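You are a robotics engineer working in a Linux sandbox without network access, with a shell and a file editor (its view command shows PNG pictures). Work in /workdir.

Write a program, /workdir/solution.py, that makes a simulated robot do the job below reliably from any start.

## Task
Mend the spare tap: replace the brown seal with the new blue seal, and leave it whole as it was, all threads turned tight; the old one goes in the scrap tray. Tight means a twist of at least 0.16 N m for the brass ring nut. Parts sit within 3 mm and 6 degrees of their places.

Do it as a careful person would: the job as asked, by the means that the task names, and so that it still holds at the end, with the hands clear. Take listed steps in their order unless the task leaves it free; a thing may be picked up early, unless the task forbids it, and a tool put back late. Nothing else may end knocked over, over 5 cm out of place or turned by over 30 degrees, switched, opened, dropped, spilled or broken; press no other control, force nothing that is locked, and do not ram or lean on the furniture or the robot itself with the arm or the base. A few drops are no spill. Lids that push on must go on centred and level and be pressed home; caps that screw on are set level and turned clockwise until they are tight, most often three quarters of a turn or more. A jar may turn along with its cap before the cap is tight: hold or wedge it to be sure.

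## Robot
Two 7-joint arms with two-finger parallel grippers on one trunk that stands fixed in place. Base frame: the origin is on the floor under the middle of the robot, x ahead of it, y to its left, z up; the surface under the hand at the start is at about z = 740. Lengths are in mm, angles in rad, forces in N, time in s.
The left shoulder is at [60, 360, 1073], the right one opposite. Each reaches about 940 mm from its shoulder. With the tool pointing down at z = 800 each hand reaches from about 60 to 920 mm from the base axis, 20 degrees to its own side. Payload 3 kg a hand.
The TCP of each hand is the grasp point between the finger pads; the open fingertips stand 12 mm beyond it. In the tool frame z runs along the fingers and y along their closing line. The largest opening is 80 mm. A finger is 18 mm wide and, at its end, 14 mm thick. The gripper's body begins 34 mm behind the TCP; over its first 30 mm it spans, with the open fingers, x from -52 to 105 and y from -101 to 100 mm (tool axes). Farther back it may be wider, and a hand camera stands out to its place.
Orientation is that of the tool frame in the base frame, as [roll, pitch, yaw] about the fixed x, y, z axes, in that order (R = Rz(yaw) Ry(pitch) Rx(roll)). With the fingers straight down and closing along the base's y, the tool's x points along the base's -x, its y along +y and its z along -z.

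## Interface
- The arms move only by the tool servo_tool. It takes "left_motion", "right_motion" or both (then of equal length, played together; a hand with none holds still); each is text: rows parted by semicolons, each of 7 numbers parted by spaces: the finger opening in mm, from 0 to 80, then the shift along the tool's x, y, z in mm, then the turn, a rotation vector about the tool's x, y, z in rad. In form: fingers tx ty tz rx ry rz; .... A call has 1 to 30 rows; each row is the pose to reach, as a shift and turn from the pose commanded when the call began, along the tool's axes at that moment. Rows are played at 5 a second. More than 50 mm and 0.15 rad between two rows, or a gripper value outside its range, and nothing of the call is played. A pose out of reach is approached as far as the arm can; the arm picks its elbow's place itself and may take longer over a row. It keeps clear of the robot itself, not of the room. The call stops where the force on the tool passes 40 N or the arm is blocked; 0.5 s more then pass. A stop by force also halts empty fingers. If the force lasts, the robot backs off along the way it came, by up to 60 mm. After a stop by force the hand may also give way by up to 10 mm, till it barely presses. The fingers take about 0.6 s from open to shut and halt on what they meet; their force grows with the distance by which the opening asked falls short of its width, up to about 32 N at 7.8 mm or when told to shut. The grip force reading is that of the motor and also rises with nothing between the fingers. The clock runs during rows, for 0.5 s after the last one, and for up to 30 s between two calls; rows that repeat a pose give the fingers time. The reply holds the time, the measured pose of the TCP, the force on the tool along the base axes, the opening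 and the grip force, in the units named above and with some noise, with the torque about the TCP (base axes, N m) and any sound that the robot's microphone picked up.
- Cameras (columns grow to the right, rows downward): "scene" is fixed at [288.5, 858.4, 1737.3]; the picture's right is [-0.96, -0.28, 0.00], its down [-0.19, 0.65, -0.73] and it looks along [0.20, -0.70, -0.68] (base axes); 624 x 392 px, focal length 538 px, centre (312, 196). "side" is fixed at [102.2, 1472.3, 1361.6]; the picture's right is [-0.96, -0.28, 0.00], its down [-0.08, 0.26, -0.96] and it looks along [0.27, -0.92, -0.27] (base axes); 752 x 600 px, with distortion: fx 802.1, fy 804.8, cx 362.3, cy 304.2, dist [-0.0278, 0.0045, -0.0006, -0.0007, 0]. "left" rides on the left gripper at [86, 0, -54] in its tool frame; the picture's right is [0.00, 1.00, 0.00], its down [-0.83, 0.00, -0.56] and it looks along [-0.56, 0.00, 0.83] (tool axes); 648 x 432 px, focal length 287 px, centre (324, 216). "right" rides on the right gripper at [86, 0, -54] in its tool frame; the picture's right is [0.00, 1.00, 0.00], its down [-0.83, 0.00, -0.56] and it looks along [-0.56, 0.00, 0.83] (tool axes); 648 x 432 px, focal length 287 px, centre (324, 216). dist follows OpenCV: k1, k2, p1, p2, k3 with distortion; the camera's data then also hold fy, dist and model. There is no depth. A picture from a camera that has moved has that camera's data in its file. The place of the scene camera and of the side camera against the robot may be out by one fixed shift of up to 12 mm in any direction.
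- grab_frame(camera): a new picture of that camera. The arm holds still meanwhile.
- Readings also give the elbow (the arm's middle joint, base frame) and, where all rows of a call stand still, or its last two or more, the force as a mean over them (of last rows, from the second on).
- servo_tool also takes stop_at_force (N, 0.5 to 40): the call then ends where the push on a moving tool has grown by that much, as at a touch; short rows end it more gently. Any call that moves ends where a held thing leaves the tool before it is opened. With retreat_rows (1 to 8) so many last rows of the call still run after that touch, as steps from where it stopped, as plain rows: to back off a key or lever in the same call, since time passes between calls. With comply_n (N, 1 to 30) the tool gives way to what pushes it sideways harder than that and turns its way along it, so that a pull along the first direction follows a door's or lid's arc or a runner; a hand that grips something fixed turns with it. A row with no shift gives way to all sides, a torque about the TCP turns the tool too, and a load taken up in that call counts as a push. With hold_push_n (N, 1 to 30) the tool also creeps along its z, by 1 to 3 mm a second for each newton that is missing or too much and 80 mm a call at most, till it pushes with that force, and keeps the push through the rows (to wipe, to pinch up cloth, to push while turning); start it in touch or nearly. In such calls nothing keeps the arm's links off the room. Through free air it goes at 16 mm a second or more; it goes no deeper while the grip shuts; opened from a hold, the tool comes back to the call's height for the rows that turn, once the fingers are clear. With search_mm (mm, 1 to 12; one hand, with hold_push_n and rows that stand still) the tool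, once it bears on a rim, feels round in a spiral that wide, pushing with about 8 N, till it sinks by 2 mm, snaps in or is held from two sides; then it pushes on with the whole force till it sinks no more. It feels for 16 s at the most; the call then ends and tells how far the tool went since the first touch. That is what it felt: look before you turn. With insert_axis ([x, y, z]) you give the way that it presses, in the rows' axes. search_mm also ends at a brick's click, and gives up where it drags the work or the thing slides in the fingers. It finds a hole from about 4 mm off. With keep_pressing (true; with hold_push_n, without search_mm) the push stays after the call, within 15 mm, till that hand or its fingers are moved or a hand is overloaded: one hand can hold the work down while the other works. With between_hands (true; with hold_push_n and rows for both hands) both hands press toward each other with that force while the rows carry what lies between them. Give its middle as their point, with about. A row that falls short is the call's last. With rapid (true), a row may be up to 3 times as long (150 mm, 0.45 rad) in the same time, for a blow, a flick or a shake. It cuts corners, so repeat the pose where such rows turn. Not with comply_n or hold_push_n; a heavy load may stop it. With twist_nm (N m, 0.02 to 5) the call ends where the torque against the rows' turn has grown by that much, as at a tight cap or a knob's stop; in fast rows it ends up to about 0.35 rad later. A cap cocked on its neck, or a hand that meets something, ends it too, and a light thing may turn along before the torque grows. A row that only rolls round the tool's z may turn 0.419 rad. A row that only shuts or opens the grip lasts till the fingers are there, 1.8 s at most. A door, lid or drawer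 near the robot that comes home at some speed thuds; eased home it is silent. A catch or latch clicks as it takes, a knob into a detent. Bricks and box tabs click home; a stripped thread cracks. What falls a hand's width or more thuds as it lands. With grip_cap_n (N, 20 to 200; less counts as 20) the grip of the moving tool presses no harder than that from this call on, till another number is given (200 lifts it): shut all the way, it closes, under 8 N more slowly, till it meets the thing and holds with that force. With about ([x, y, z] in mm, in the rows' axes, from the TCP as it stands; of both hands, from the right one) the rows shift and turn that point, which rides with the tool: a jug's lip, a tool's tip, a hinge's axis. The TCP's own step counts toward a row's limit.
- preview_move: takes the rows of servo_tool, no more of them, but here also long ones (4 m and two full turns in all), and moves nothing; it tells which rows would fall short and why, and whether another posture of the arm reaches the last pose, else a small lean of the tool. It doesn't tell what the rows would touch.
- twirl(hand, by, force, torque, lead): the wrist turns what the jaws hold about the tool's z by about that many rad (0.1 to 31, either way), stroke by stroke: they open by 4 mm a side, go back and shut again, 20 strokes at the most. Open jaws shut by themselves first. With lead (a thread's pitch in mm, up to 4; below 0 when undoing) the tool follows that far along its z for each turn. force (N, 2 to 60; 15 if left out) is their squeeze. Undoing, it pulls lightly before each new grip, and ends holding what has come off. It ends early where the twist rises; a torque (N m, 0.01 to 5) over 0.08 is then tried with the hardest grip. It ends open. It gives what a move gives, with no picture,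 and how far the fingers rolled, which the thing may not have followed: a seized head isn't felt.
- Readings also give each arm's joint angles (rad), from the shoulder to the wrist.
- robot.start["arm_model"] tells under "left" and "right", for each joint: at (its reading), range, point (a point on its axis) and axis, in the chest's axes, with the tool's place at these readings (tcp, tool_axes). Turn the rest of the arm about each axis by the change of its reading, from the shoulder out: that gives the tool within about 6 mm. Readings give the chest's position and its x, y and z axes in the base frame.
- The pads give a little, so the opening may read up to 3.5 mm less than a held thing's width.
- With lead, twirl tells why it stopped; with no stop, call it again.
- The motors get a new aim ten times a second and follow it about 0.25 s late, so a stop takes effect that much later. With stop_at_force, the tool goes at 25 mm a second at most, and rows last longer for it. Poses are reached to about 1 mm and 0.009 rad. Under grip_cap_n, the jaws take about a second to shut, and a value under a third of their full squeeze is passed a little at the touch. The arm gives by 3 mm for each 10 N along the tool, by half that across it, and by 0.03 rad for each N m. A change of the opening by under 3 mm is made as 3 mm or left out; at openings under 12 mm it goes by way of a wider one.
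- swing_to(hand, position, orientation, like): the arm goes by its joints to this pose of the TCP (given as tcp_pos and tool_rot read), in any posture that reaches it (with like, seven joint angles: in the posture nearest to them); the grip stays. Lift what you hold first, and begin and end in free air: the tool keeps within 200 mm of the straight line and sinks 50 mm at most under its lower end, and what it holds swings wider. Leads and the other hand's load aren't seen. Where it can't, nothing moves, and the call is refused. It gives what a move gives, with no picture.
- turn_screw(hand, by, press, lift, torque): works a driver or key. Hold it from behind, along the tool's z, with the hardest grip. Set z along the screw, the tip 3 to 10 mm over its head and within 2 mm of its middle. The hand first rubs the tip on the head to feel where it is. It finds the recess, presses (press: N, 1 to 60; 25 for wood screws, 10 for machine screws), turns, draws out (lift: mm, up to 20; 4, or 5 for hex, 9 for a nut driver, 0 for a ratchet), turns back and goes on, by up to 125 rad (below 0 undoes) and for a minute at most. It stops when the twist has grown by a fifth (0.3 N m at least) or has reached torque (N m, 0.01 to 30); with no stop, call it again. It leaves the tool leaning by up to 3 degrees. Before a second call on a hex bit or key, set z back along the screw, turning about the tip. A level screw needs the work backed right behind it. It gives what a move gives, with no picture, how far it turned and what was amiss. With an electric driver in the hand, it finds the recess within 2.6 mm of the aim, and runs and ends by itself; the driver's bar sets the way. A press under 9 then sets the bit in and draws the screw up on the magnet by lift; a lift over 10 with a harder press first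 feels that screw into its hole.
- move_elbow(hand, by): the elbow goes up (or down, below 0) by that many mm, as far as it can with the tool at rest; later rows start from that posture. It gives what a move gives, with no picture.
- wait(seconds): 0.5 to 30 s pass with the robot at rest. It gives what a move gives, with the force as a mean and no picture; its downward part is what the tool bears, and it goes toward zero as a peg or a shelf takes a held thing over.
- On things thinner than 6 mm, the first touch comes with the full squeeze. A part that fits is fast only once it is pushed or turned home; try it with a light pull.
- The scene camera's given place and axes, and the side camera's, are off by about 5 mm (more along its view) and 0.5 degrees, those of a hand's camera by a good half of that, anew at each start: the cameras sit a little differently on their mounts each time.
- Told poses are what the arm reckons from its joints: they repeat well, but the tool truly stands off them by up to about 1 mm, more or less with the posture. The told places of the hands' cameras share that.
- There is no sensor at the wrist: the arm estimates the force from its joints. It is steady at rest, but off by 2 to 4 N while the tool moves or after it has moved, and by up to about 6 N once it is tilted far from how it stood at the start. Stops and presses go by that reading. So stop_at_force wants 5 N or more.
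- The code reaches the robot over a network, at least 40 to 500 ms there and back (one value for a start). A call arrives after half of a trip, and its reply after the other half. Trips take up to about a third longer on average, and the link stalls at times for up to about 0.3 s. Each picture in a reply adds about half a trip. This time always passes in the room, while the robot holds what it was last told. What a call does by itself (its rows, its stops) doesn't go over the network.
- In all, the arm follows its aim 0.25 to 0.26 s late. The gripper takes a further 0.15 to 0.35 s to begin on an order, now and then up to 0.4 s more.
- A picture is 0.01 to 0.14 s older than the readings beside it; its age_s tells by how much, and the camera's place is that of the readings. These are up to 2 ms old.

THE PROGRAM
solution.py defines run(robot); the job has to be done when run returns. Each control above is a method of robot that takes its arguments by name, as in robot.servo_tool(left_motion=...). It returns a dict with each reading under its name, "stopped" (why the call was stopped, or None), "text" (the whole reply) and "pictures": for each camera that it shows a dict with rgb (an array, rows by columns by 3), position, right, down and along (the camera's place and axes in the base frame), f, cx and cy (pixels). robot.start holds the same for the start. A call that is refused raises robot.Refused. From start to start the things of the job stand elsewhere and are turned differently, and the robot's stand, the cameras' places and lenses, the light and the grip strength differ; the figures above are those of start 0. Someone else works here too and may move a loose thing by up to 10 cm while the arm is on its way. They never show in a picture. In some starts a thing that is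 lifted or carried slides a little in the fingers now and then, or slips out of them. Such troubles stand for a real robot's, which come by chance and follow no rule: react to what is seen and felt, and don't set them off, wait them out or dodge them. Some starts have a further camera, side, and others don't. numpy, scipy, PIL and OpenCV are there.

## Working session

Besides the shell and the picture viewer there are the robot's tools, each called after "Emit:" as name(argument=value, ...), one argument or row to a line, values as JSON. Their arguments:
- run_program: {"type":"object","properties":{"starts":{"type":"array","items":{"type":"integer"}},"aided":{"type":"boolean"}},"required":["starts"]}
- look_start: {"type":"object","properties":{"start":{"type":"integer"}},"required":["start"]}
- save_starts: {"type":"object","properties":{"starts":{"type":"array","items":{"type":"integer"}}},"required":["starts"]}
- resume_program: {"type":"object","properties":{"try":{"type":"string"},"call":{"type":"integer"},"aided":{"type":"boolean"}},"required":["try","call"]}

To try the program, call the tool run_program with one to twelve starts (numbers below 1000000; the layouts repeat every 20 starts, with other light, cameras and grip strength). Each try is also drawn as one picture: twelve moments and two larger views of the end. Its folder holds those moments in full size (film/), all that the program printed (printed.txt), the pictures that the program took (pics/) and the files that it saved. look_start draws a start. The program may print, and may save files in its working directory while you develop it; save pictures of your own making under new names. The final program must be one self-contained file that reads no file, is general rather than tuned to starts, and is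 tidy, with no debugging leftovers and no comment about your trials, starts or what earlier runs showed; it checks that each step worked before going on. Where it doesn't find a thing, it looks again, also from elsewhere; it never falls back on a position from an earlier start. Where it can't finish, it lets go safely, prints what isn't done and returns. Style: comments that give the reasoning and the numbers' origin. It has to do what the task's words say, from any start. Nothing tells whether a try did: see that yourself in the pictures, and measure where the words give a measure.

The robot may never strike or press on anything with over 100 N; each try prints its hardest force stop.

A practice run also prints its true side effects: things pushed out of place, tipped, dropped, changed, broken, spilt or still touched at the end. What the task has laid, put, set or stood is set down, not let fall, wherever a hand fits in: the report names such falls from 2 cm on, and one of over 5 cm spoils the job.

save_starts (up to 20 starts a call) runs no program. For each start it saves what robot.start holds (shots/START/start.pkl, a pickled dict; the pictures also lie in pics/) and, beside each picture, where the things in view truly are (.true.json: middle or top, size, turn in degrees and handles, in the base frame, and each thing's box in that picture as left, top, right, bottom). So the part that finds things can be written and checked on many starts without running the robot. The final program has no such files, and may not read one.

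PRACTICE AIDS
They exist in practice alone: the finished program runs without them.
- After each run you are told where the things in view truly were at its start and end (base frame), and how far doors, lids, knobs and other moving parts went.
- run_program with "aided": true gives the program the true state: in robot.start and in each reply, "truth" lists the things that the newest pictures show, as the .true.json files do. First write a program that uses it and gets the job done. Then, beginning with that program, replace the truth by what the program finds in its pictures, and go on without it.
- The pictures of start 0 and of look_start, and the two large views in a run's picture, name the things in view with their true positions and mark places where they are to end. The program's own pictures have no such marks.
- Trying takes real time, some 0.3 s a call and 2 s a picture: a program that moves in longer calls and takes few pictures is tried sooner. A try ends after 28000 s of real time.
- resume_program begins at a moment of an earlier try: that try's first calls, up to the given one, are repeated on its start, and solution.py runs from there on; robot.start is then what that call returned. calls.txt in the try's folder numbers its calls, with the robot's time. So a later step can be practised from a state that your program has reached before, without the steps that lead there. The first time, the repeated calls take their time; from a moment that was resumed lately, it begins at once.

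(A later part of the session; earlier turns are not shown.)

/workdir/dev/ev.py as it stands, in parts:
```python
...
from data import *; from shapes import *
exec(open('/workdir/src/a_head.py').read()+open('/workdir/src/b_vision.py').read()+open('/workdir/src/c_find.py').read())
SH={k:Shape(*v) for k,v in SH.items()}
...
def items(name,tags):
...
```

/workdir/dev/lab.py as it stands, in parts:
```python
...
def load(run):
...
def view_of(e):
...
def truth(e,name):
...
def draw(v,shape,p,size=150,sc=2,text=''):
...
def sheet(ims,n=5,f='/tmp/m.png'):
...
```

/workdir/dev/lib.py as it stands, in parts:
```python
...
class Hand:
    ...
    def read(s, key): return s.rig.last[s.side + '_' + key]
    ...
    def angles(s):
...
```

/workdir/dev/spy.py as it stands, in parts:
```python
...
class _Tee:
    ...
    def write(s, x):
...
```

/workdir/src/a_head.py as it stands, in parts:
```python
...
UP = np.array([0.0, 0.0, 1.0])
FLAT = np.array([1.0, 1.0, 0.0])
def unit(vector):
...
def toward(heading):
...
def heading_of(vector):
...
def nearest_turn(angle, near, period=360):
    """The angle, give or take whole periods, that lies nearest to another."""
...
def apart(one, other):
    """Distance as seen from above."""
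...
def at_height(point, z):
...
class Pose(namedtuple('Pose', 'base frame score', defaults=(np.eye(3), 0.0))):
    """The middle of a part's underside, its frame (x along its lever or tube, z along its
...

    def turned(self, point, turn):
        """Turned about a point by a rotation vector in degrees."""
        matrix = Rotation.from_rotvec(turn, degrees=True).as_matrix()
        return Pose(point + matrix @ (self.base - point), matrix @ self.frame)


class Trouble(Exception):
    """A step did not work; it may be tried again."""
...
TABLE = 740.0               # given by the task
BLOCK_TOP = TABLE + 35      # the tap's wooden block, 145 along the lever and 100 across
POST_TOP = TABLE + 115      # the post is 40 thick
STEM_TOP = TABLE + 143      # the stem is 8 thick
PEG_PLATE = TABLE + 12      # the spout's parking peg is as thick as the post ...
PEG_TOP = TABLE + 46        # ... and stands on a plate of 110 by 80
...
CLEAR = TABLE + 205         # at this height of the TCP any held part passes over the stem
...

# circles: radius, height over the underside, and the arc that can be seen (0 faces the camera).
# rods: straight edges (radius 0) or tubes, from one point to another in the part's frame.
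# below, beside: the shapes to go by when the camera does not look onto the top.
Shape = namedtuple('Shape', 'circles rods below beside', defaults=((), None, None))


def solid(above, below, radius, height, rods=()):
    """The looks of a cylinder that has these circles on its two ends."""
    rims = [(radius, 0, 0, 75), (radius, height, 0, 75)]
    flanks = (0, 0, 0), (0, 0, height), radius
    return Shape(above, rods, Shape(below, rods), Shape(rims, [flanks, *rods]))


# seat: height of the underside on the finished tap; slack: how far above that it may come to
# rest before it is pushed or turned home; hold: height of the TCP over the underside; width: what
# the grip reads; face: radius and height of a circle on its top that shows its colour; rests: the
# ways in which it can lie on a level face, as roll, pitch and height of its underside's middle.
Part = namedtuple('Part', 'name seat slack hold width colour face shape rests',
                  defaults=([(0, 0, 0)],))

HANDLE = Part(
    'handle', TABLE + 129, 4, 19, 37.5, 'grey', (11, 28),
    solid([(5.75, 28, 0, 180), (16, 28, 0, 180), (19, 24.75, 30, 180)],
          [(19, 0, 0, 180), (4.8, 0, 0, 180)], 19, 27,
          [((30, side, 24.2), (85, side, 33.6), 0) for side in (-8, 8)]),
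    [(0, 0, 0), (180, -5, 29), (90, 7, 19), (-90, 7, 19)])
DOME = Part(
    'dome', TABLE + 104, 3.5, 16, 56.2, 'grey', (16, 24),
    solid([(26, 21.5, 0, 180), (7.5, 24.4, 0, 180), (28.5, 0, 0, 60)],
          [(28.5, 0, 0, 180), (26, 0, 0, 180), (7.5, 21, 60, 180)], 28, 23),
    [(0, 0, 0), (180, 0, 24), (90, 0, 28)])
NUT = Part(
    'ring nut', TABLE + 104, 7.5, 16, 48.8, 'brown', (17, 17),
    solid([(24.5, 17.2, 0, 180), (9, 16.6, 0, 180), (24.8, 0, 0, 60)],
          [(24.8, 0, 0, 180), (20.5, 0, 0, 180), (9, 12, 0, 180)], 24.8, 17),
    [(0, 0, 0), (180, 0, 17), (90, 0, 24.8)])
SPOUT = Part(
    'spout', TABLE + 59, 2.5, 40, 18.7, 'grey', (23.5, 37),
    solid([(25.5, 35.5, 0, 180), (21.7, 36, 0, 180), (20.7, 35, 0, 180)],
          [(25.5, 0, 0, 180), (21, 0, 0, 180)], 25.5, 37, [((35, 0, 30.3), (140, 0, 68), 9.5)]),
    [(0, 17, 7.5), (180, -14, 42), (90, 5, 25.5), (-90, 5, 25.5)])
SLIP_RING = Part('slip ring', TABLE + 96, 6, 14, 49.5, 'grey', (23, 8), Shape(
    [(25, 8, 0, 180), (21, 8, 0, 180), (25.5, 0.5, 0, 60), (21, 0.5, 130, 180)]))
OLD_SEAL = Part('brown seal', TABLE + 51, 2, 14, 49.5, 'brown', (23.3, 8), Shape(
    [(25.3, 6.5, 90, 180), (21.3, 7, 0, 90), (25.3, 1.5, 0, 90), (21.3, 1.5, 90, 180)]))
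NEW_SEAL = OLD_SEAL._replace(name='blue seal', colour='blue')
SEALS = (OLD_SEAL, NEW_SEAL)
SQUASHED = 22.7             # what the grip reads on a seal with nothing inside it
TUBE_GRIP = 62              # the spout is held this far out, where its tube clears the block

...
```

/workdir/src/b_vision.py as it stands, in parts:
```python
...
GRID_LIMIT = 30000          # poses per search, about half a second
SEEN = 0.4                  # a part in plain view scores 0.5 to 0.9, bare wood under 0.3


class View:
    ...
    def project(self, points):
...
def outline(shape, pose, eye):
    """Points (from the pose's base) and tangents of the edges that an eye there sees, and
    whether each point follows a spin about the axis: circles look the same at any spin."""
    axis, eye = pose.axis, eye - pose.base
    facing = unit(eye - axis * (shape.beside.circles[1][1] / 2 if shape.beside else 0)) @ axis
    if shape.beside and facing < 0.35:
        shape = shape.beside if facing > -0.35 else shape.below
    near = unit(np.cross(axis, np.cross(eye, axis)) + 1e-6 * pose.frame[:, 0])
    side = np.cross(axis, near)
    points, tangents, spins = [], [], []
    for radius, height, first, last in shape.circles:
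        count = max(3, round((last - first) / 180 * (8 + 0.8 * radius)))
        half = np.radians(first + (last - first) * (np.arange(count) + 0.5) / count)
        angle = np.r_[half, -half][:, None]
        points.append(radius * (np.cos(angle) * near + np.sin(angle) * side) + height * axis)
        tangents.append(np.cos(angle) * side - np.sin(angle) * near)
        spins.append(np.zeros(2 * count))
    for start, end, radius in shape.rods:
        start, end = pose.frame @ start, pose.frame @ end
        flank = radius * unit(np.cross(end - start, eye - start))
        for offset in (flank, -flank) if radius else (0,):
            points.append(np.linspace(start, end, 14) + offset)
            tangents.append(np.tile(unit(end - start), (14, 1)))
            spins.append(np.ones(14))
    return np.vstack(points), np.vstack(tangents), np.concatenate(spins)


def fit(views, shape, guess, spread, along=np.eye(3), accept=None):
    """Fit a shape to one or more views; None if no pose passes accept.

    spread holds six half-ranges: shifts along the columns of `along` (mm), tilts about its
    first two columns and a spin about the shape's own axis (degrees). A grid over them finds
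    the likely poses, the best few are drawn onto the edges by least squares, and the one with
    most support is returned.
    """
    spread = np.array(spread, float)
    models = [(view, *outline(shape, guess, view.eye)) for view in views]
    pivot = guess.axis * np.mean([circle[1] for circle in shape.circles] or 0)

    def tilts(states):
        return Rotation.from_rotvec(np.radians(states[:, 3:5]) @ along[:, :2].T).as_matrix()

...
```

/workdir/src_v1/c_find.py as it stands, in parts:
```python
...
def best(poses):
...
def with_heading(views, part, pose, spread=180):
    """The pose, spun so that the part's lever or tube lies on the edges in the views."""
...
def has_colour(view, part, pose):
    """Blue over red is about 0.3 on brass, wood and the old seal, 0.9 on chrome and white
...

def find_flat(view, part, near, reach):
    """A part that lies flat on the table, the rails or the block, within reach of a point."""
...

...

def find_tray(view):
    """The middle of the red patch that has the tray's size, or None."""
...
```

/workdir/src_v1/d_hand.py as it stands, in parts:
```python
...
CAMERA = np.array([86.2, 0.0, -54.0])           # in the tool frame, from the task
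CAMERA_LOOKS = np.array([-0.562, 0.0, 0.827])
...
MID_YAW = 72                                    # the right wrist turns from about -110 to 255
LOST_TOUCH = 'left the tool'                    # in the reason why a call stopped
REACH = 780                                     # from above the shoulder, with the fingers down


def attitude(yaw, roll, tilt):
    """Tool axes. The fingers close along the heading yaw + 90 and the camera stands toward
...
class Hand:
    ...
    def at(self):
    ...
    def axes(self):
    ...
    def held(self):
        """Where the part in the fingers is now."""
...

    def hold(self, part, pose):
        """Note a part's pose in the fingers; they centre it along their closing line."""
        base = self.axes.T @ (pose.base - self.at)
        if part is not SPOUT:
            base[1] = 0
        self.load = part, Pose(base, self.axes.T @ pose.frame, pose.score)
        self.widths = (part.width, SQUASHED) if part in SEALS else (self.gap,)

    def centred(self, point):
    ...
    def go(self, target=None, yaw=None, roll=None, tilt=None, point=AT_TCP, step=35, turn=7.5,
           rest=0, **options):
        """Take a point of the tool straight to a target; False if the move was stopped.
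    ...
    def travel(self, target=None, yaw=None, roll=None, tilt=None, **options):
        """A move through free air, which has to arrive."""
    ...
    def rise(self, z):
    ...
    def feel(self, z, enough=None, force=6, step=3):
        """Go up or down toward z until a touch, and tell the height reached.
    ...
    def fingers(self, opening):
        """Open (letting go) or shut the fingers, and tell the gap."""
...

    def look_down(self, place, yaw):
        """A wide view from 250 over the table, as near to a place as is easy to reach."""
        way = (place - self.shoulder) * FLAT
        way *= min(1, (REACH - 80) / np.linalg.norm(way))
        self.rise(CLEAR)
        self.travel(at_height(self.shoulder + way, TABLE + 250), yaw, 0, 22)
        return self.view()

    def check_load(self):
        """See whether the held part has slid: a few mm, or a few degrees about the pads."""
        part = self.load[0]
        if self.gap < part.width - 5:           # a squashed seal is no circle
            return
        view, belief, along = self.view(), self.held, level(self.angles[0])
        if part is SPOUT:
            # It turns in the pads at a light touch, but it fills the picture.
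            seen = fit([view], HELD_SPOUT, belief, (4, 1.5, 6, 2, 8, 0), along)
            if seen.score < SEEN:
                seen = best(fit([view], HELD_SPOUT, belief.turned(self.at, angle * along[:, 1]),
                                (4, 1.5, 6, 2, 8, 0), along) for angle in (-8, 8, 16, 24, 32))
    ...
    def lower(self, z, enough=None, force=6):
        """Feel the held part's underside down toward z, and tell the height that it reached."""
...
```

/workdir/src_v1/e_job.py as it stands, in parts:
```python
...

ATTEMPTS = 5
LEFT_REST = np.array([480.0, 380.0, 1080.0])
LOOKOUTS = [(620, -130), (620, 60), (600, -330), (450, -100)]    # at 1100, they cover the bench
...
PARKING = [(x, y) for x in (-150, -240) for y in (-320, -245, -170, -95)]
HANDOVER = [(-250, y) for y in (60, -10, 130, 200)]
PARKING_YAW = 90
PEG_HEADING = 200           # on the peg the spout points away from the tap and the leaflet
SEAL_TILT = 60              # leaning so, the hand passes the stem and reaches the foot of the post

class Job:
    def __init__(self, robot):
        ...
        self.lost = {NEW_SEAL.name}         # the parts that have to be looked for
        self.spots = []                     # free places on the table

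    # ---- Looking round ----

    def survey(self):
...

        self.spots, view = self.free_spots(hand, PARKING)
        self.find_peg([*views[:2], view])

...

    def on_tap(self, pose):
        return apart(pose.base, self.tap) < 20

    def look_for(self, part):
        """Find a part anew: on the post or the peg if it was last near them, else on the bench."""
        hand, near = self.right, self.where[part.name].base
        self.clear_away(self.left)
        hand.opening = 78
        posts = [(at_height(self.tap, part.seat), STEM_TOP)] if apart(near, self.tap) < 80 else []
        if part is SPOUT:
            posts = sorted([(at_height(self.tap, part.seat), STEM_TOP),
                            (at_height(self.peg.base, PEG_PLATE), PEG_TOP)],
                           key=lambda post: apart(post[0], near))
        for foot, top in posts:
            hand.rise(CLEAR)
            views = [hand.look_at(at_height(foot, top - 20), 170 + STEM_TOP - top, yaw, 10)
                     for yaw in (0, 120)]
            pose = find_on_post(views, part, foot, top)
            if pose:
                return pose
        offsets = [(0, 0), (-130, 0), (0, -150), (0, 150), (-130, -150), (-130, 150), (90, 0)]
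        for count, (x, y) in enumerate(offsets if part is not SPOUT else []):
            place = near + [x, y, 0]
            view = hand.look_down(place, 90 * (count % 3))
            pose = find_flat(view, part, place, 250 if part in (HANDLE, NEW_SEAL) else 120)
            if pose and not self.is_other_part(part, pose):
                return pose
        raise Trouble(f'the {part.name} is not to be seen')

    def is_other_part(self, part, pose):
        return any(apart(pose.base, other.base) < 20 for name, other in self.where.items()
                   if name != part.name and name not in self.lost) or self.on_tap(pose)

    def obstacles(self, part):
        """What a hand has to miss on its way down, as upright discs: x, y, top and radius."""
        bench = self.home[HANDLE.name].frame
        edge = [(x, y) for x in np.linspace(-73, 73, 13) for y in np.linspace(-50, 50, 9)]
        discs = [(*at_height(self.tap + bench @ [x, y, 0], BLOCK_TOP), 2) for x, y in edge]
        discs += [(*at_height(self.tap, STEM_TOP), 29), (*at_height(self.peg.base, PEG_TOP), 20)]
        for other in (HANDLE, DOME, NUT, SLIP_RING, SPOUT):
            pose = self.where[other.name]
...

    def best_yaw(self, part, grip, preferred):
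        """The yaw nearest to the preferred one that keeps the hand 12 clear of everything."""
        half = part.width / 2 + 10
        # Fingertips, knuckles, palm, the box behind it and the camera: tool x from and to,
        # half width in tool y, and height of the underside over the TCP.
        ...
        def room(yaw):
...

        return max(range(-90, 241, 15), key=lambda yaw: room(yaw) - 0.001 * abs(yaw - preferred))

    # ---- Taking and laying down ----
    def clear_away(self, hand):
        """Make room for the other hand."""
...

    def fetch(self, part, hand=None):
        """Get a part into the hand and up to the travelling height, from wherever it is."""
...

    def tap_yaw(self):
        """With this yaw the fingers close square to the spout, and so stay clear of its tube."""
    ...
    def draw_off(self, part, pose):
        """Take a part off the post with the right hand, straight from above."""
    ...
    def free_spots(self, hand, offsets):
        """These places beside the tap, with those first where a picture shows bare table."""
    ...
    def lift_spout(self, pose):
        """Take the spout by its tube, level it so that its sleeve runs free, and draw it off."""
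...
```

View /tmp/m.png

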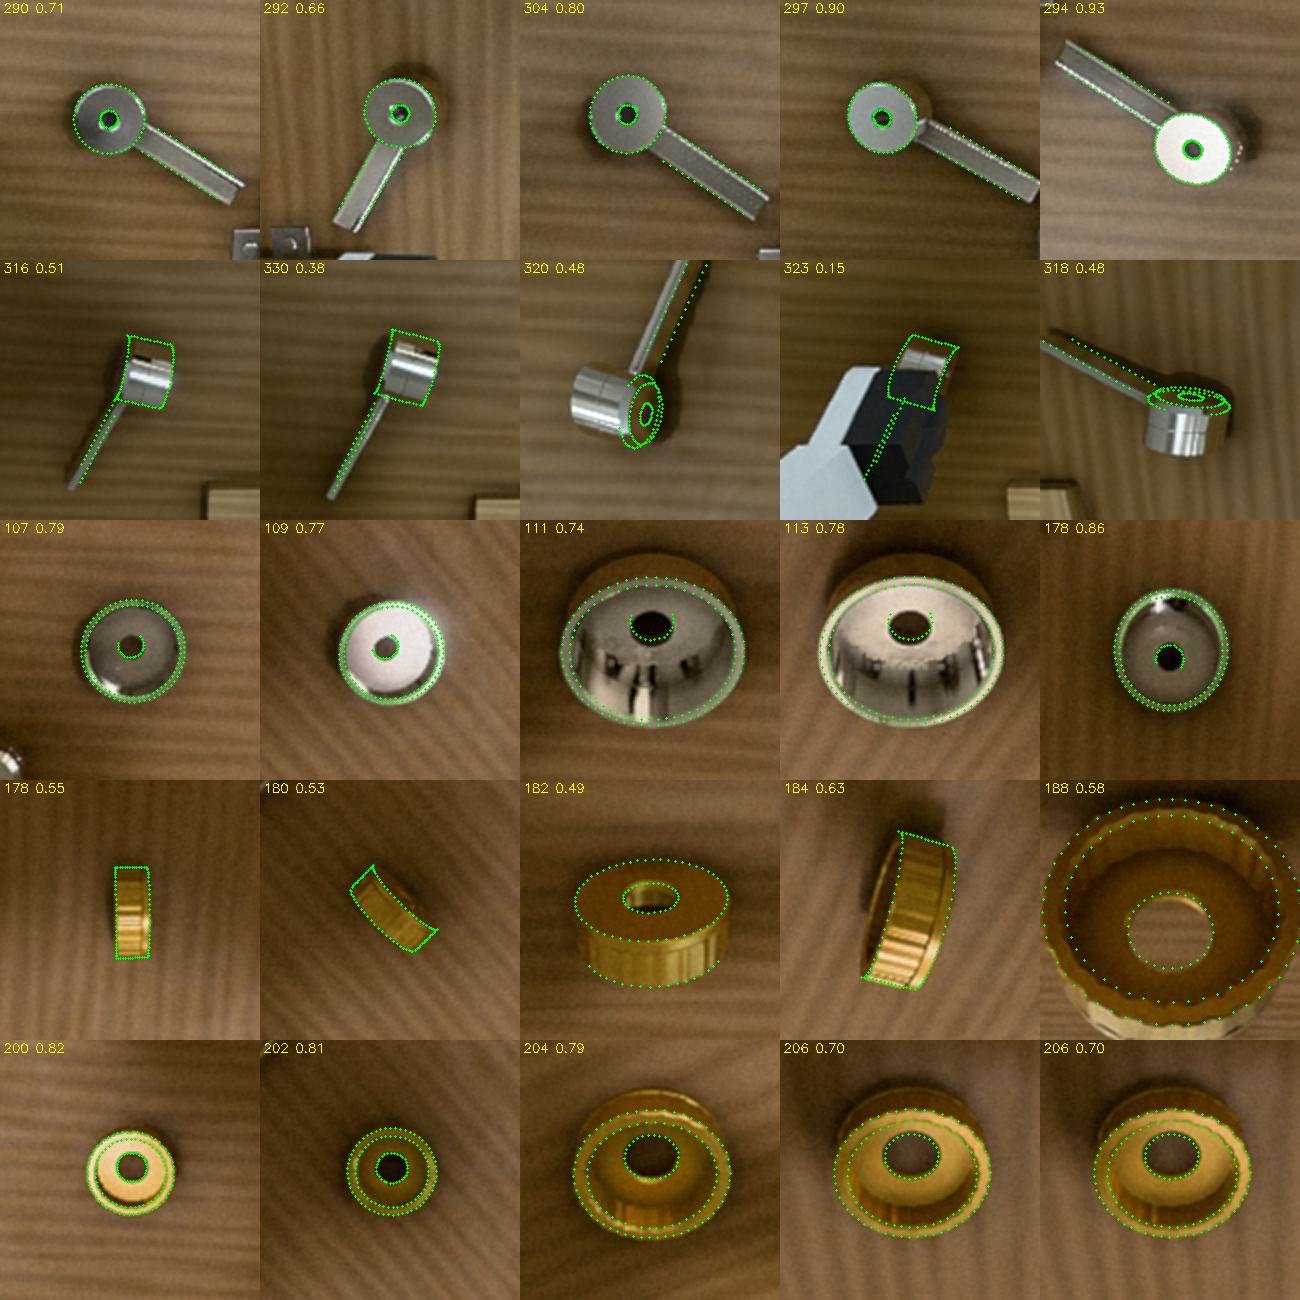

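```bash
cd /workdir; rm -rf src_v2; cp -r src src_v2; python - <<'E'
import re
p='/workdir/src/a_head.py'; s=open(p).read()
a=s.index("# circles: radius, height over"); b=s.index("SLIP_RING = Part(")
s=s[:a]+'''# circles: radius, height over the underside, and the arc that can be seen (0 faces the camera).
# rods: straight edges (radius 0) or tubes, from one point to another in the part's frame.
# mouths: radius and height of openings that are seen only from the top (1) or the underside (-1).
Shape = namedtuple('Shape', 'circles rods mouths', defaults=((), ()))


def on_side(radius, height, rods=(), mouths=()):
    """The looks of a cylinder that lies on its side: two rims and the flanks between them."""
    rims = [(radius, 0, 0, 75), (radius, height, 0, 75)]
    return Shape(rims, [((0, 0, 0), (0, 0, height), radius), *rods], mouths)


# seat: height of the underside on the finished tap; slack: how far above that it may come to
# rest before it is pushed or turned home; hold: height of the TCP over the underside; width: what
# the grip reads; face: radius and height of a circle on its top that shows its colour; shape,
# below, beside: its looks upright, upside down and on its side (a ring needs only the first).
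Part = namedtuple('Part', 'name seat slack hold width colour face shape below beside',
                  defaults=(None, None))

LEVER = [((30, side, 24.2), (85, side, 33.6), 0) for side in (-8, 8)]
LEVER_EDGE = [((24, 7, 20.5), (56, 7, 26), 2.7), ((58, 7, 26.3), (90, 7, 31.8), 2.7)]
TUBE = [((35, 0, 30.3), (140, 0, 68), 9.5)]

HANDLE = Part(
    'handle', TABLE + 129, 4, 19, 37.5, 'grey', (11, 28),
    Shape([(5.75, 28, 0, 180), (16, 28, 0, 180), (19, 24.75, 30, 180)], LEVER),
    Shape([(19, 0, 0, 180), (4.8, 0, 0, 180)], LEVER), on_side(19, 26, LEVER_EDGE))
DOME = Part(
    'dome', TABLE + 104, 3.5, 16, 56.2, 'grey', (16, 24),
    Shape([(26, 21.5, 0, 180), (7.5, 24.4, 0, 180), (28.5, 0, 0, 60)]),
    Shape([(28.5, 0, 0, 180), (26, 0, 0, 180), (7.5, 21, 60, 180)]),
    on_side(28, 22, mouths=[(7.5, 24.4, 1), (26, 0, -1)]))
NUT = Part(
    'ring nut', TABLE + 104, 7.5, 16, 48.8, 'brown', (17, 17),
    Shape([(24.5, 17.2, 0, 180), (9, 16.6, 0, 180), (24.8, 0, 0, 60)]),
    Shape([(24.8, 0, 0, 180), (20.5, 0, 0, 180), (9, 12, 0, 180)]),
    on_side(24.8, 17, mouths=[(9, 17, 1), (20.5, 0, -1)]))
SPOUT = Part(
    'spout', TABLE + 59, 2.5, 40, 18.7, 'grey', (23.5, 37),
    Shape([(25.5, 35.5, 0, 180), (21.7, 36, 0, 180), (20.7, 35, 0, 180)], TUBE),
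    Shape([(25.5, 0, 0, 180), (21, 0, 0, 180)], TUBE), on_side(25.5, 37, TUBE * 2))
'''+s[b:]
s=s.replace("TUBE_GRIP = 62 ","SLEEVE = 50.5               # and on the spout's sleeve\nTUBE_GRIP = 62 ")
s=s.replace('''    def turned(self, point, turn):''','''    def at(self, x, y, z):
        """A point that is given in the part's frame."""
        return self.base + self.frame @ [x, y, z]

    def turned(self, point, turn):''')
open(p,'w').write(s)

p='/workdir/src/b_vision.py'; s=open(p).read()
a=s.index("    facing = unit(eye - axis"); b=s.index("    near = unit(np.cross(axis")
s=s[:a]+s[b:]
s=s.replace('''    for radius, height, first, last in shape.circles:
''','''    mouths = [(radius, height, 0, 180) for radius, height, end in shape.mouths
              if end * unit(eye - height * axis) @ axis > 0.2]
    for radius, height, first, last in shape.circles + mouths:
''')
s=s.replace('''    for start, end, radius in shape.rods:
        start, end = pose.frame @ start, pose.frame @ end
''','''    # All parts are symmetric in y; on one that lies on its side, y is counted upward.
    frame = pose.frame * [1, np.copysign(1, pose.frame[2, 1]), 1]
    for start, end, radius in shape.rods:
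        start, end = frame @ start, frame @ end
''')
s=s.replace("def fit(views, shape, guess, spread, along=np.eye(3), accept=None):","def fit(views, shape, guess, spread, along=np.eye(3), about=None, accept=None):")
s=s.replace('''    spread holds six half-ranges: shifts along the columns of `along` (mm), tilts about its
    first two columns and a spin about the shape's own axis (degrees). A grid over them finds
    the likely poses, the best few are drawn onto the edges by least squares, and the one with
    most support is returned.
    """
    spread = np.array(spread, float)
''','''    spread holds six half-ranges: shifts along the columns of `along` (mm), tilts about the
    first two columns of `about` (the same, unless given) and a spin about the shape's own axis
    (degrees). A grid over them finds the likely poses, the best few are drawn onto the edges by
    least squares, and the one with most support is returned.
    """
    spread, about = np.array(spread, float), along if about is None else about
''')
s=s.replace("np.radians(states[:, 3:5]) @ along[:, :2].T","np.radians(states[:, 3:5]) @ about[:, :2].T")
open(p,'w').write(s)

p='/workdir/src/c_find.py'; s=open(p).read()
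a=s.index("def find_flat("); b=s.index("def find_tray(")
s=s[:a]+'''def postures(part):
    """The ways in which a part may have come to lie, in groups, the likeliest first: the shape
    that it then shows, its frame, and the three turns that a fit has to allow for."""
    def all_round(shape, roll, pitch, turns):
        return [(shape, frame, turns) for frame in Rotation.from_euler(
            'ZYX', [(heading, pitch, roll) for heading in range(0, 360, 30)], True).as_matrix()]

    ends = [(Shape(shape.circles), roll) for shape, roll in ((part.shape, 0), (part.below, 180))
            if shape]
    if part is SPOUT:
        # It stands on the rim of its sleeve and on its nozzle.
        yield all_round(part.shape, 0, 17, (5, 3, 15))
    else:
        yield [all_round(shape, roll, 0, (5, 5, 0))[0] for shape, roll in ends]
    if part.beside:
        # On its side, a lever or tube dips by about 6 degrees to touch the table.
        sides = [(90, 6), (-90, 6)] if part.shape.rods else [(90, 0)]
        yield [each for side in sides for each in all_round(part.beside, *side, (3, 15, 3))]
    # Propped on something, it may lean by any angle.
    yield [each for shape, roll in ends for lean in (25, 55)
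           for each in all_round(shape, roll + lean, 0, (15, 15, 0))]


def looks(part, pose):
    """The shape that a part shows from above in this pose."""
    if part.beside and pose.lean > 70:
        return part.beside if pose.lean < 110 else part.below
    return part.shape


def find_lying(views, part, middle, spread, along=np.eye(3), allowed=None):
    """The best fit of a part in any posture, with its middle within spread of a point."""
    def accept(pose):
        coloured = pose.lean > 70 or any(has_colour(view, part, pose) for view in views)
        return coloured and (not allowed or allowed(pose))

    found = Pose(middle)
    for group in postures(part):
        for shape, frame, turns in group:
            guess = Pose(middle - part.face[1] / 2 * frame[:, 2], frame)
            pose = fit(views, shape, guess, (*spread, *turns), along, frame, accept)
            if pose and pose.score > found.score - 0.15:
                if part.shape.rods and not shape.rods:
                    pose = with_heading(views, part, pose)
                pose = fit(views, looks(part, pose), pose, (2, 2, 2, 3, 3, 3), accept=accept)
                found = pose if pose and pose.score > found.score else found
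        if found.score > PLAIN:
            break
    return found


def find_on_post(views, part, foot, top):
    """A part on an upright post, anywhere from its foot to its top, or hanging askew on its rim."""
    def accept(pose):
        return pose.base[2] > foot[2] - 3 and all(has_colour(view, part, pose) for view in views)

    span = (top - foot[2]) / 2
    upright = fit(views, Shape(part.shape.circles), Pose(foot + span * UP), (1, 1, span, 4, 4, 0),
                  accept=accept)
    if upright and part.shape.rods:
        upright = with_heading(views, part, upright)
    if upright and upright.score > PLAIN:
        return upright
    rim = at_height(foot, min(top, max(POST_TOP, foot[2])) + part.face[1] / 2)
    return best([upright, find_lying(views, part, rim, (12, 12, 12), allowed=accept)])


'''+s[b:]
open(p,'w').write(s)
p='/workdir/src/b_vision.py'; s=open(p).read()
s=s.replace("bare wood under 0.3\n","bare wood under 0.3\nPLAIN = 0.55                # no other posture will beat a fit as good as this\n")
open(p,'w').write(s)
E
cat > dev/f2.py <<'E'
exec(open('/workdir/dev/lab.py').read())
def ray_box(eye,p):
    A=np.eye(3); A[:,2]=(eye-p)/(eye-p)[2]; return A
def tcentre(part,pose): return pose.at(*{'handle':[37.2,0,18.3],'spout':[78,0,41.5]}.get(part.name,[0,0,part.face[1]/2]))
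if __name__=='__main__':
    ims=[]; rng=np.random.default_rng(0)
    for run,part,ns in (('046_start9',HANDLE,(290,292)),('046_start13',HANDLE,(316,330,320,318)),('048_start1',DOME,(107,109)),('048_start1',NUT,(178,180,200,202))):
        L={e['n']:e for e in load(run)}
        for n in ns:
            e=L[n]; v=view_of(e); t=truth(e,part.name); c=at_height(np.array(t['centre'])+[*rng.uniform(-50,50,2),0],TABLE+30)
            t0=time.time(); q=find_lying([v],part,c,(110,110,20),ray_box(v.eye,c))
            print(part.name,n,tcentre(part,q)-t['centre'],'lean %.0f/%d head %.0f/%d score %.2f  %.0fs'%(q.lean,t['tilt'],q.heading,t['yaw'],q.score,time.time()-t0),flush=True)
            ims.append(draw(v,looks(part,q),q,130,2,'%d %.2f'%(n,q.score)))
    sheet(ims,5)
E
python dev/f2.py
```

```text
handle 290 [-2.  -3.4  5.2] lean 180/175 head 56/58 score 0.71  1s
handle 292 [-5.4 -6.8  9.6] lean 179/175 head 55/58 score 0.67  1s
handle 316 [-8.9  0.4 11.7] lean 93/90 head -16/-17 score 0.61  27s
handle 330 [-9.   0.9 18.5] lean 93/90 head -16/-17 score 0.63  32s
handle 320 [ 28.8 -30.3   6.3] lean 91/90 head 156/-17 score 0.58  31s
handle 318 [-14.3  -3.3  15.9] lean 90/90 head -15/-17 score 0.67  23s
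dome 107 [ 0.4  0.  -2.4] lean 178/180 head -0/-32 score 0.78  1s
dome 109 [-0.2 -4.8 13.8] lean 176/180 head -0/-32 score 0.85  1s
ring nut 178 [   1.7 -114.5   17.7] lean 3/90 head 0/-90 score 0.60  1s
ring nut 180 [  -3.9 -115.8   21.4] lean 179/90 head 0/-90 score 0.65  1s
ring nut 200 [ -1.4  -0.3 -10.9] lean 4/180 head 0/-101 score 0.84  1s
ring nut 202 [-0.4 -0.5  1.9] lean 179/180 head 0/-101 score 0.81  1s
```

```bash
cd /workdir; cat > dev/f3.py <<'E'
__name__='x'; exec(open('/workdir/dev/f2.py').read())
ims=[]; rng=np.random.default_rng(0)
for run in ('048_start1','048_start2'):
    L=load(run)
    for a,b in zip(L,L[1:]):
        if 'shots' in a['tag'] and 'look_at' in a['tag'] and 'look_at' in b['tag'] and 'shots' in b['tag']:
            vs=[view_of(a),view_of(b)]
            def off(part):
                t=truth(a,part.name); return np.linalg.norm(vs[0].project(np.array(t['centre']))-vs[0].centre) if t else 1e9
            part=min((HANDLE,DOME,NUT,SLIP_RING,SPOUT),key=off); t=truth(a,part.name)
            c=np.array(t['centre'])-{'handle':37,'spout':80}.get(part.name,0)*toward(t['yaw']); c=at_height(c+[*rng.uniform(-5,5,2),0],TABLE+30)
            t0=time.time(); q=find_lying(vs,part,c,(12,12,25))
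            print(run,part.name,a['n'],tcentre(part,q)-t['centre'],'lean %.0f/%d head %.0f/%d axis %.0f score %.2f  %.0fs'%(q.lean,t['tilt'],q.heading,t['yaw'],heading_of(q.axis),q.score,time.time()-t0),flush=True)
            ims+=[draw(v,looks(part,q),q,130,2,'%d %.2f'%(a['n'],q.score)) for v in vs]
sheet(ims,6)
E
python dev/f3.py
```

```text
048_start1 dome 111 [-0.1  0.1  0.9] lean 178/180 head -0/-32 axis 47 score 0.81  5s
048_start1 ring nut 182 [-0.1  1.1 -0.3] lean 89/90 head -89/-90 axis -179 score 0.55  85s
048_start1 ring nut 204 [-0.2  0.6 -0. ] lean 180/180 head -0/-101 axis 22 score 0.74  3s
048_start1 slip ring 221 [ 0.7 -0.6  1.6] lean 1/0 head 0/-129 axis -66 score 0.79  2s
048_start2 slip ring 492 [ 0.3 -0.   1.1] lean 1/0 head 0/-138 axis -55 score 0.78  2s
```

```bash
cd /workdir; python - <<'E'
p='/workdir/src/d_hand.py'; s=open(p).read()
s=s.replace('''REACH = 780                                     # from above the shoulder, with the fingers down
''','''REACH = 780                                     # from above the shoulder, with the fingers down
EASY_YAWS = -95, 150                            # from the arm's heading; beyond, the elbow swings out
''')
s=s.replace('''    def hold(self, part, pose):
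        """Note a part's pose in the fingers; they centre it along their closing line."""
        base = self.axes.T @ (pose.base - self.at)
        if part is not SPOUT:
            base[1] = 0
        self.load = part, Pose(base, self.axes.T @ pose.frame, pose.score)
        self.widths = (part.width, SQUASHED) if part in SEALS else (self.gap,)
''','''    def azimuth(self, point):
        return heading_of(point - self.shoulder)

    def easy_yaws(self, point, yaws):
        """Those of these yaws that the wrist takes at a point without the elbow's help."""
        low, high = self.azimuth(point) + np.array(EASY_YAWS)
        yaws = [nearest_turn(yaw, (low + high) / 2) for yaw in yaws]
        return [yaw for yaw in yaws if low <= yaw <= high]

    def within(self, point, reach):
        """The point, drawn in toward the shoulder as far as needed."""
        way = (point - self.shoulder) * FLAT
        return point - way * max(0, 1 - reach / np.linalg.norm(way))

    def hold(self, part, pose):
        """Note a part's pose in the fingers; they centre it along their closing line."""
        base = self.axes.T @ (pose.base - self.at)
        if part is not SPOUT:
            base[1] = 0
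        self.load = part, Pose(base, self.axes.T @ pose.frame, pose.score)
        self.widths = (part.width, SQUASHED) if part in SEALS else (self.gap,)
''')
a=s.index("    def look_down("); b=s.index("    def check_load(")
s=s[:a]+'''    def look_down(self, place, yaw):
        """A wide view from 250 over the table, as near to a place as is easy to reach."""
        self.rise(CLEAR)
        self.travel(at_height(self.within(place, REACH - 80), TABLE + 250), yaw, 0, 22)
        return self.view()

    def look_round(self, target, turn=0):
        """Two slanting views from either side of the arm, with the fingers above the stem."""
        self.rise(CLEAR)
        height, views = max(target[2] + 150, STEM_TOP + 95) - target[2], []
        for side in (turn - 55, turn + 55):
            eye = target + height * (UP - 0.6 * toward(self.azimuth(target) + side))
            eye = self.within(eye, REACH - 80)
            slant = np.degrees(np.arcsin(-CAMERA_LOOKS[0]) - np.arctan2(apart(eye, target), height))
            self.travel(eye, heading_of(target - eye), 0, slant, point=CAMERA, turn=6, step=25)
            views.append(self.view())
        return views

'''+s[b:]
open(p,'w').write(s)

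p='/workdir/src/e_job.py'; s=open(p).read()
s=s.replace("ATTEMPTS = 5\n","ATTEMPTS = 8\n")
s=s.replace('''PARKING_YAW = 90
''','''CLEARING = [(-320, -260), (-320, -340)]     # with room all round, to set a toppled part upright
SWEEP = [(x, y) for x in (-320, -150, 20) for y in (-380, -200, -20, 160, 340)]
PARKING_YAW = 90
''')
s=s.replace('''SEAL_TILT = 60 ''','''UPRIGHT = 8                 # a part that leans more than this is not lying flat
SEAL_TILT = 60 ''')
s=s.replace('''        self.spots = []                     # free places on the table
''','''        self.spots = []                     # free places on the table
        self.clearing = self.tray = None
        self.setbacks = 0                   # each one changes the side from which to look and grip
''')
s=s.replace('''        self.spots, view = self.free_spots(hand, PARKING)
''','''        self.clearing = self.free_spots(hand, CLEARING)[0][0]
        self.spots, view = self.free_spots(hand, PARKING)
''')
a=s.index("    def on_tap(self, pose):"); b=s.index("    def obstacles(self, part):")
s=s[:a]+'''    def on_tap(self, pose):
        return apart(pose.base, self.tap) < 28 and pose.base[2] > BLOCK_TOP + 5

    def on_peg(self, pose):
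        return apart(pose.base, self.peg.base) < 12 and pose.base[2] > PEG_PLATE - 5

    def locate(self, part):
        """Where a part is; it is looked for if it has been out of sight or has slipped."""
        if part.name in self.lost:
            self.clear_away(self.left)
            self.right.opening = 78
            near = self.where[part.name].base
            self.where[part.name] = self.look_on_posts(part, near) or self.look_on_bench(part, near)
            self.lost.discard(part.name)
        return self.where[part.name]

    def look_on_posts(self, part, near):
        """A part that was last over the tap or the peg may have fallen onto it."""
        posts = [(at_height(self.tap, part.seat), STEM_TOP)]
        if part is SPOUT:
            posts.append((at_height(self.peg.base, PEG_PLATE), PEG_TOP))
        for foot, top in posts:
            if apart(foot, near) < 80:
                views = self.right.look_round(at_height(foot, top - 30), 30 * (self.setbacks % 3))
                pose = find_on_post(views, part, foot, top)
                if pose:
                    return pose
        return None

    def look_on_bench(self, part, near):
        """Pick the likeliest spot from a wide view and measure it from two sides: first where the
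        part was last, then all over the bench."""
        hand = self.right
        ruled_out = [pose.base for name, pose in self.where.items() if name != part.name]

        def allowed(pose):
            return apart(np.array([self.tap, *ruled_out]), pose.base).min() > 20

        sweep = sorted((self.tap + [x, y, 0] for x, y in SWEEP), key=partial(apart, near))
        for count, place in enumerate([near, near, *sweep], self.setbacks):
            view = hand.look_down(place, hand.azimuth(place) + 80 * (count % 2))
            rough = find_from_afar(view, part, place, allowed)
            if rough.score > GLIMPSED:
                middle = rough.at(0, 0, part.face[1] / 2)
                views = hand.look_round(middle, 30 * (count % 3))
                pose = find_lying(views, part, *sight_box(view, middle, 10), allowed)
                if pose.score > SEEN:
                    return settled(pose)
                ruled_out.append(rough.base)
        raise Trouble(f'the {part.name} is not to be seen')

'''+s[b:]
s=s.replace('''    def best_yaw(self, part, grip, preferred):
        """The yaw nearest to the preferred one that keeps the hand 12 clear of everything."""
        half = part.width / 2 + 10
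''','''    def best_yaw(self, hand, part, grip, yaws=range(0, 360, 15)):
        """Of these yaws, one that is easy to take and keeps the hand 12 clear of everything."""
        half, preferred = part.width / 2 + 10, PARKING_YAW - 60 * (self.setbacks % 3)
''')
s=s.replace('''        return max(range(-90, 241, 15), key=lambda yaw: room(yaw) - 0.001 * abs(yaw - preferred))
''','''        return max(hand.easy_yaws(grip, yaws), default=None,
                   key=lambda yaw: room(yaw) - 0.001 * abs(yaw - preferred))
''')
a=s.index("    def fetch(self, part, hand=None):"); b=s.index("    def tap_yaw(self):")
s=s[:a]+'''    def fetch(self, part, hand):
        """Get a part upright into the hand and up to the travelling height, from wherever it is."""
        for _ in range(ATTEMPTS):
            pose = self.locate(part)
            if part is SPOUT and (self.on_tap(pose) or self.on_peg(pose)):
                return self.lift_spout(pose)
            grip, yaws = grip_on(part, pose)
            if self.on_tap(pose):
                self.draw_off(part, pose)
                if pose.lean < 2 * UPRIGHT and part not in SEALS:
                    return None
                self.put_aside(self.right)
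            elif apart(grip, hand.shoulder) > REACH:
                self.move_aside(self.left if hand is self.right else self.right, part, pose)
            elif stands(part, pose) and hand.easy_yaws(grip, yaws):
                return self.lift_spout(pose) if part is SPOUT else self.pick_up(hand, part, pose)
            elif pose.lean > 70 and self.ready_to_turn(part, pose):
                self.turn_up(part, pose)
            else:
                self.move_aside(hand, part, pose)
        raise Trouble(f'the {part.name} cannot be set upright')

    def grasp(self, hand, part, pose, z, width=None, leeway=3):
        """Go down to z with open fingers, shut them, and check by their gap what they hold."""
        self.lost.add(part.name)
        if hand.feel(z, force=8) > z + leeway:
            raise Trouble(f'the fingers met something on their way to the {part.name}')
        opening, gap = hand.opening, hand.fingers(0)
        widths = (part.width, SQUASHED) if part in SEALS else (width or part.width,)
        if min(abs(gap - width) for width in widths) > leeway:
            hand.fingers(opening)
            raise Trouble(f'the fingers closed to {gap:.0f}, which is not the {part.name}')
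        hand.hold(part, pose)

    def hover(self, hand, part, grip, yaw, opening):
        """Bring the open hand over a part, with the other hand out of the way."""
        self.clear_away(self.left if hand is self.right else self.right)
        self.lost.add(part.name)
        hand.opening = opening
        hand.rise(CLEAR)
        hand.travel(at_height(grip, CLEAR), yaw, 0, 0)

    def pick_up(self, hand, part, pose):
        """Take a part that lies flat. It may have been moved, so look again just before."""
        grip, yaws = grip_on(part, pose)
        self.hover(hand, part, grip, self.best_yaw(hand, part, grip, yaws), part.width + 20)
        hand.travel(at_height(grip, max(grip[2] + 50, self.headroom(grip))))
        view = hand.view()
        seen = best([fit([view], part.shape, pose, (14, 14, 0, 0, 0, 10 if part.shape.rods else 0),
                         accept=partial(has_colour, view, part))])
        if not seen:
            raise Trouble(f'the {part.name} is no longer where it was')
        if apart(seen.base, pose.base) > 1.5 or part is HANDLE:
            pose = seen
        grip = pose.at(0, 0, part.hold)
        hand.travel(grip + 24 * UP)
        self.grasp(hand, part, pose, grip[2])
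        if part is NEW_SEAL:
            # Squashed flat, it would jump round on meeting the stem, and out of the fingers.
            hand.fingers(GENTLE)
            hand.go(rest=4)
            hand.hold(part, pose)
        hand.rise(CLEAR)

    # ---- Parts that have fallen ----

    def turning_yaw(self):
        """At this yaw the hand leans both ways over the clearing, with the elbow at ease."""
        return self.right.azimuth(self.clearing) - 70

    def ready_to_turn(self, part, pose):
        grip, yaws = grip_on(part, pose)
        return (apart(grip, self.clearing) < 50 + overhang(part) and rests_on_table(part, pose)
                and min(abs(nearest_turn(yaw - self.turning_yaw(), 0)) for yaw in yaws) < 25)

    def move_aside(self, hand, part, pose):
        """Take a part as it lies, and put it down where there is room, facing the right way."""
        grip, yaws = grip_on(part, pose)
        yaw = self.best_yaw(hand, part, grip, [*yaws, *(yaw + 180 for yaw in yaws)])
        width = SLEEVE if part is SPOUT and pose.lean > TOPPLED else part.width
        self.hover(hand, part, grip, yaw, width + 20)
        hand.travel(grip + 40 * UP)
        self.grasp(hand, part, pose, max(grip[2], TABLE + 14), width, leeway=6)
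        self.put_aside(hand)

    def put_aside(self, hand):
        """Lower the held part onto bare table, however it is held, and let it settle."""
        part = hand.load[0]
        hand.rise(CLEAR)
        hand.travel(roll=0, tilt=0)
        if hand is self.right and part is not OLD_SEAL:
            turn = self.turning_yaw() - grip_on(part, hand.held)[1][0]
            yaw = nearest_turn(hand.angles[0] + turn * bool(part.beside), MID_YAW)
            hand.travel(at_height(self.clearing, CLEAR), yaw)
            spot = self.clearing - overhang(part) * toward(hand.held.heading)
        else:
            spot = self.free_spots(hand, HANDOVER)[0][0]
            hand.travel(at_height(spot, CLEAR), hand.azimuth(spot) + 30, 0, 0)
        hand.travel(at_height(spot + hand.at - hand.held.base, TABLE + 90))
        hand.feel(TABLE + 14)
        self.where[part.name] = hand.held
        hand.fingers(min(hand.gap + 30, 78))
        hand.rise(CLEAR)

    def turn_up(self, part, pose):
        """Turn a part a quarter toward upright: take it leaning one way, lay it leaning the other.

        Over a table the hand can lean by 30 toward its camera and by 56 away from it.
        """
        hand = self.right
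        grip, yaws = grip_on(part, pose)
        yaw = min((nearest_turn(yaw, self.turning_yaw()) for yaw in yaws),
                  key=lambda yaw: abs(yaw - self.turning_yaw()))
        # Taken near the fingertips, so that they do not reach the table before it.
        grip = grip - 5 * attitude(yaw, 0, -30)[:, 2]
        width = SLEEVE if part is SPOUT else part.width
        self.hover(hand, part, grip, yaw, width + 20)
        hand.travel(grip + 40 * UP, tilt=-30)
        self.grasp(hand, part, pose, max(grip[2], TABLE + 17), width, leeway=4)
        hand.rise(TABLE + 65)
        # The last turn may fall short, as the part then rights itself; that lets the hand go lower.
        tilt, lowest = (56, 21) if pose.lean > 135 else (50, 17)
        hand.travel(tilt=tilt, turn=5)
        hand.feel(TABLE + lowest)
        self.where[part.name] = hand.held
        hand.fingers(78)
        hand.go(hand.aim + 45 * toward(yaw) + 5 * UP, step=8)
        hand.rise(CLEAR)

'''+s[b:]
open(p,'w').write(s)
E
```

```text
(no output)
```

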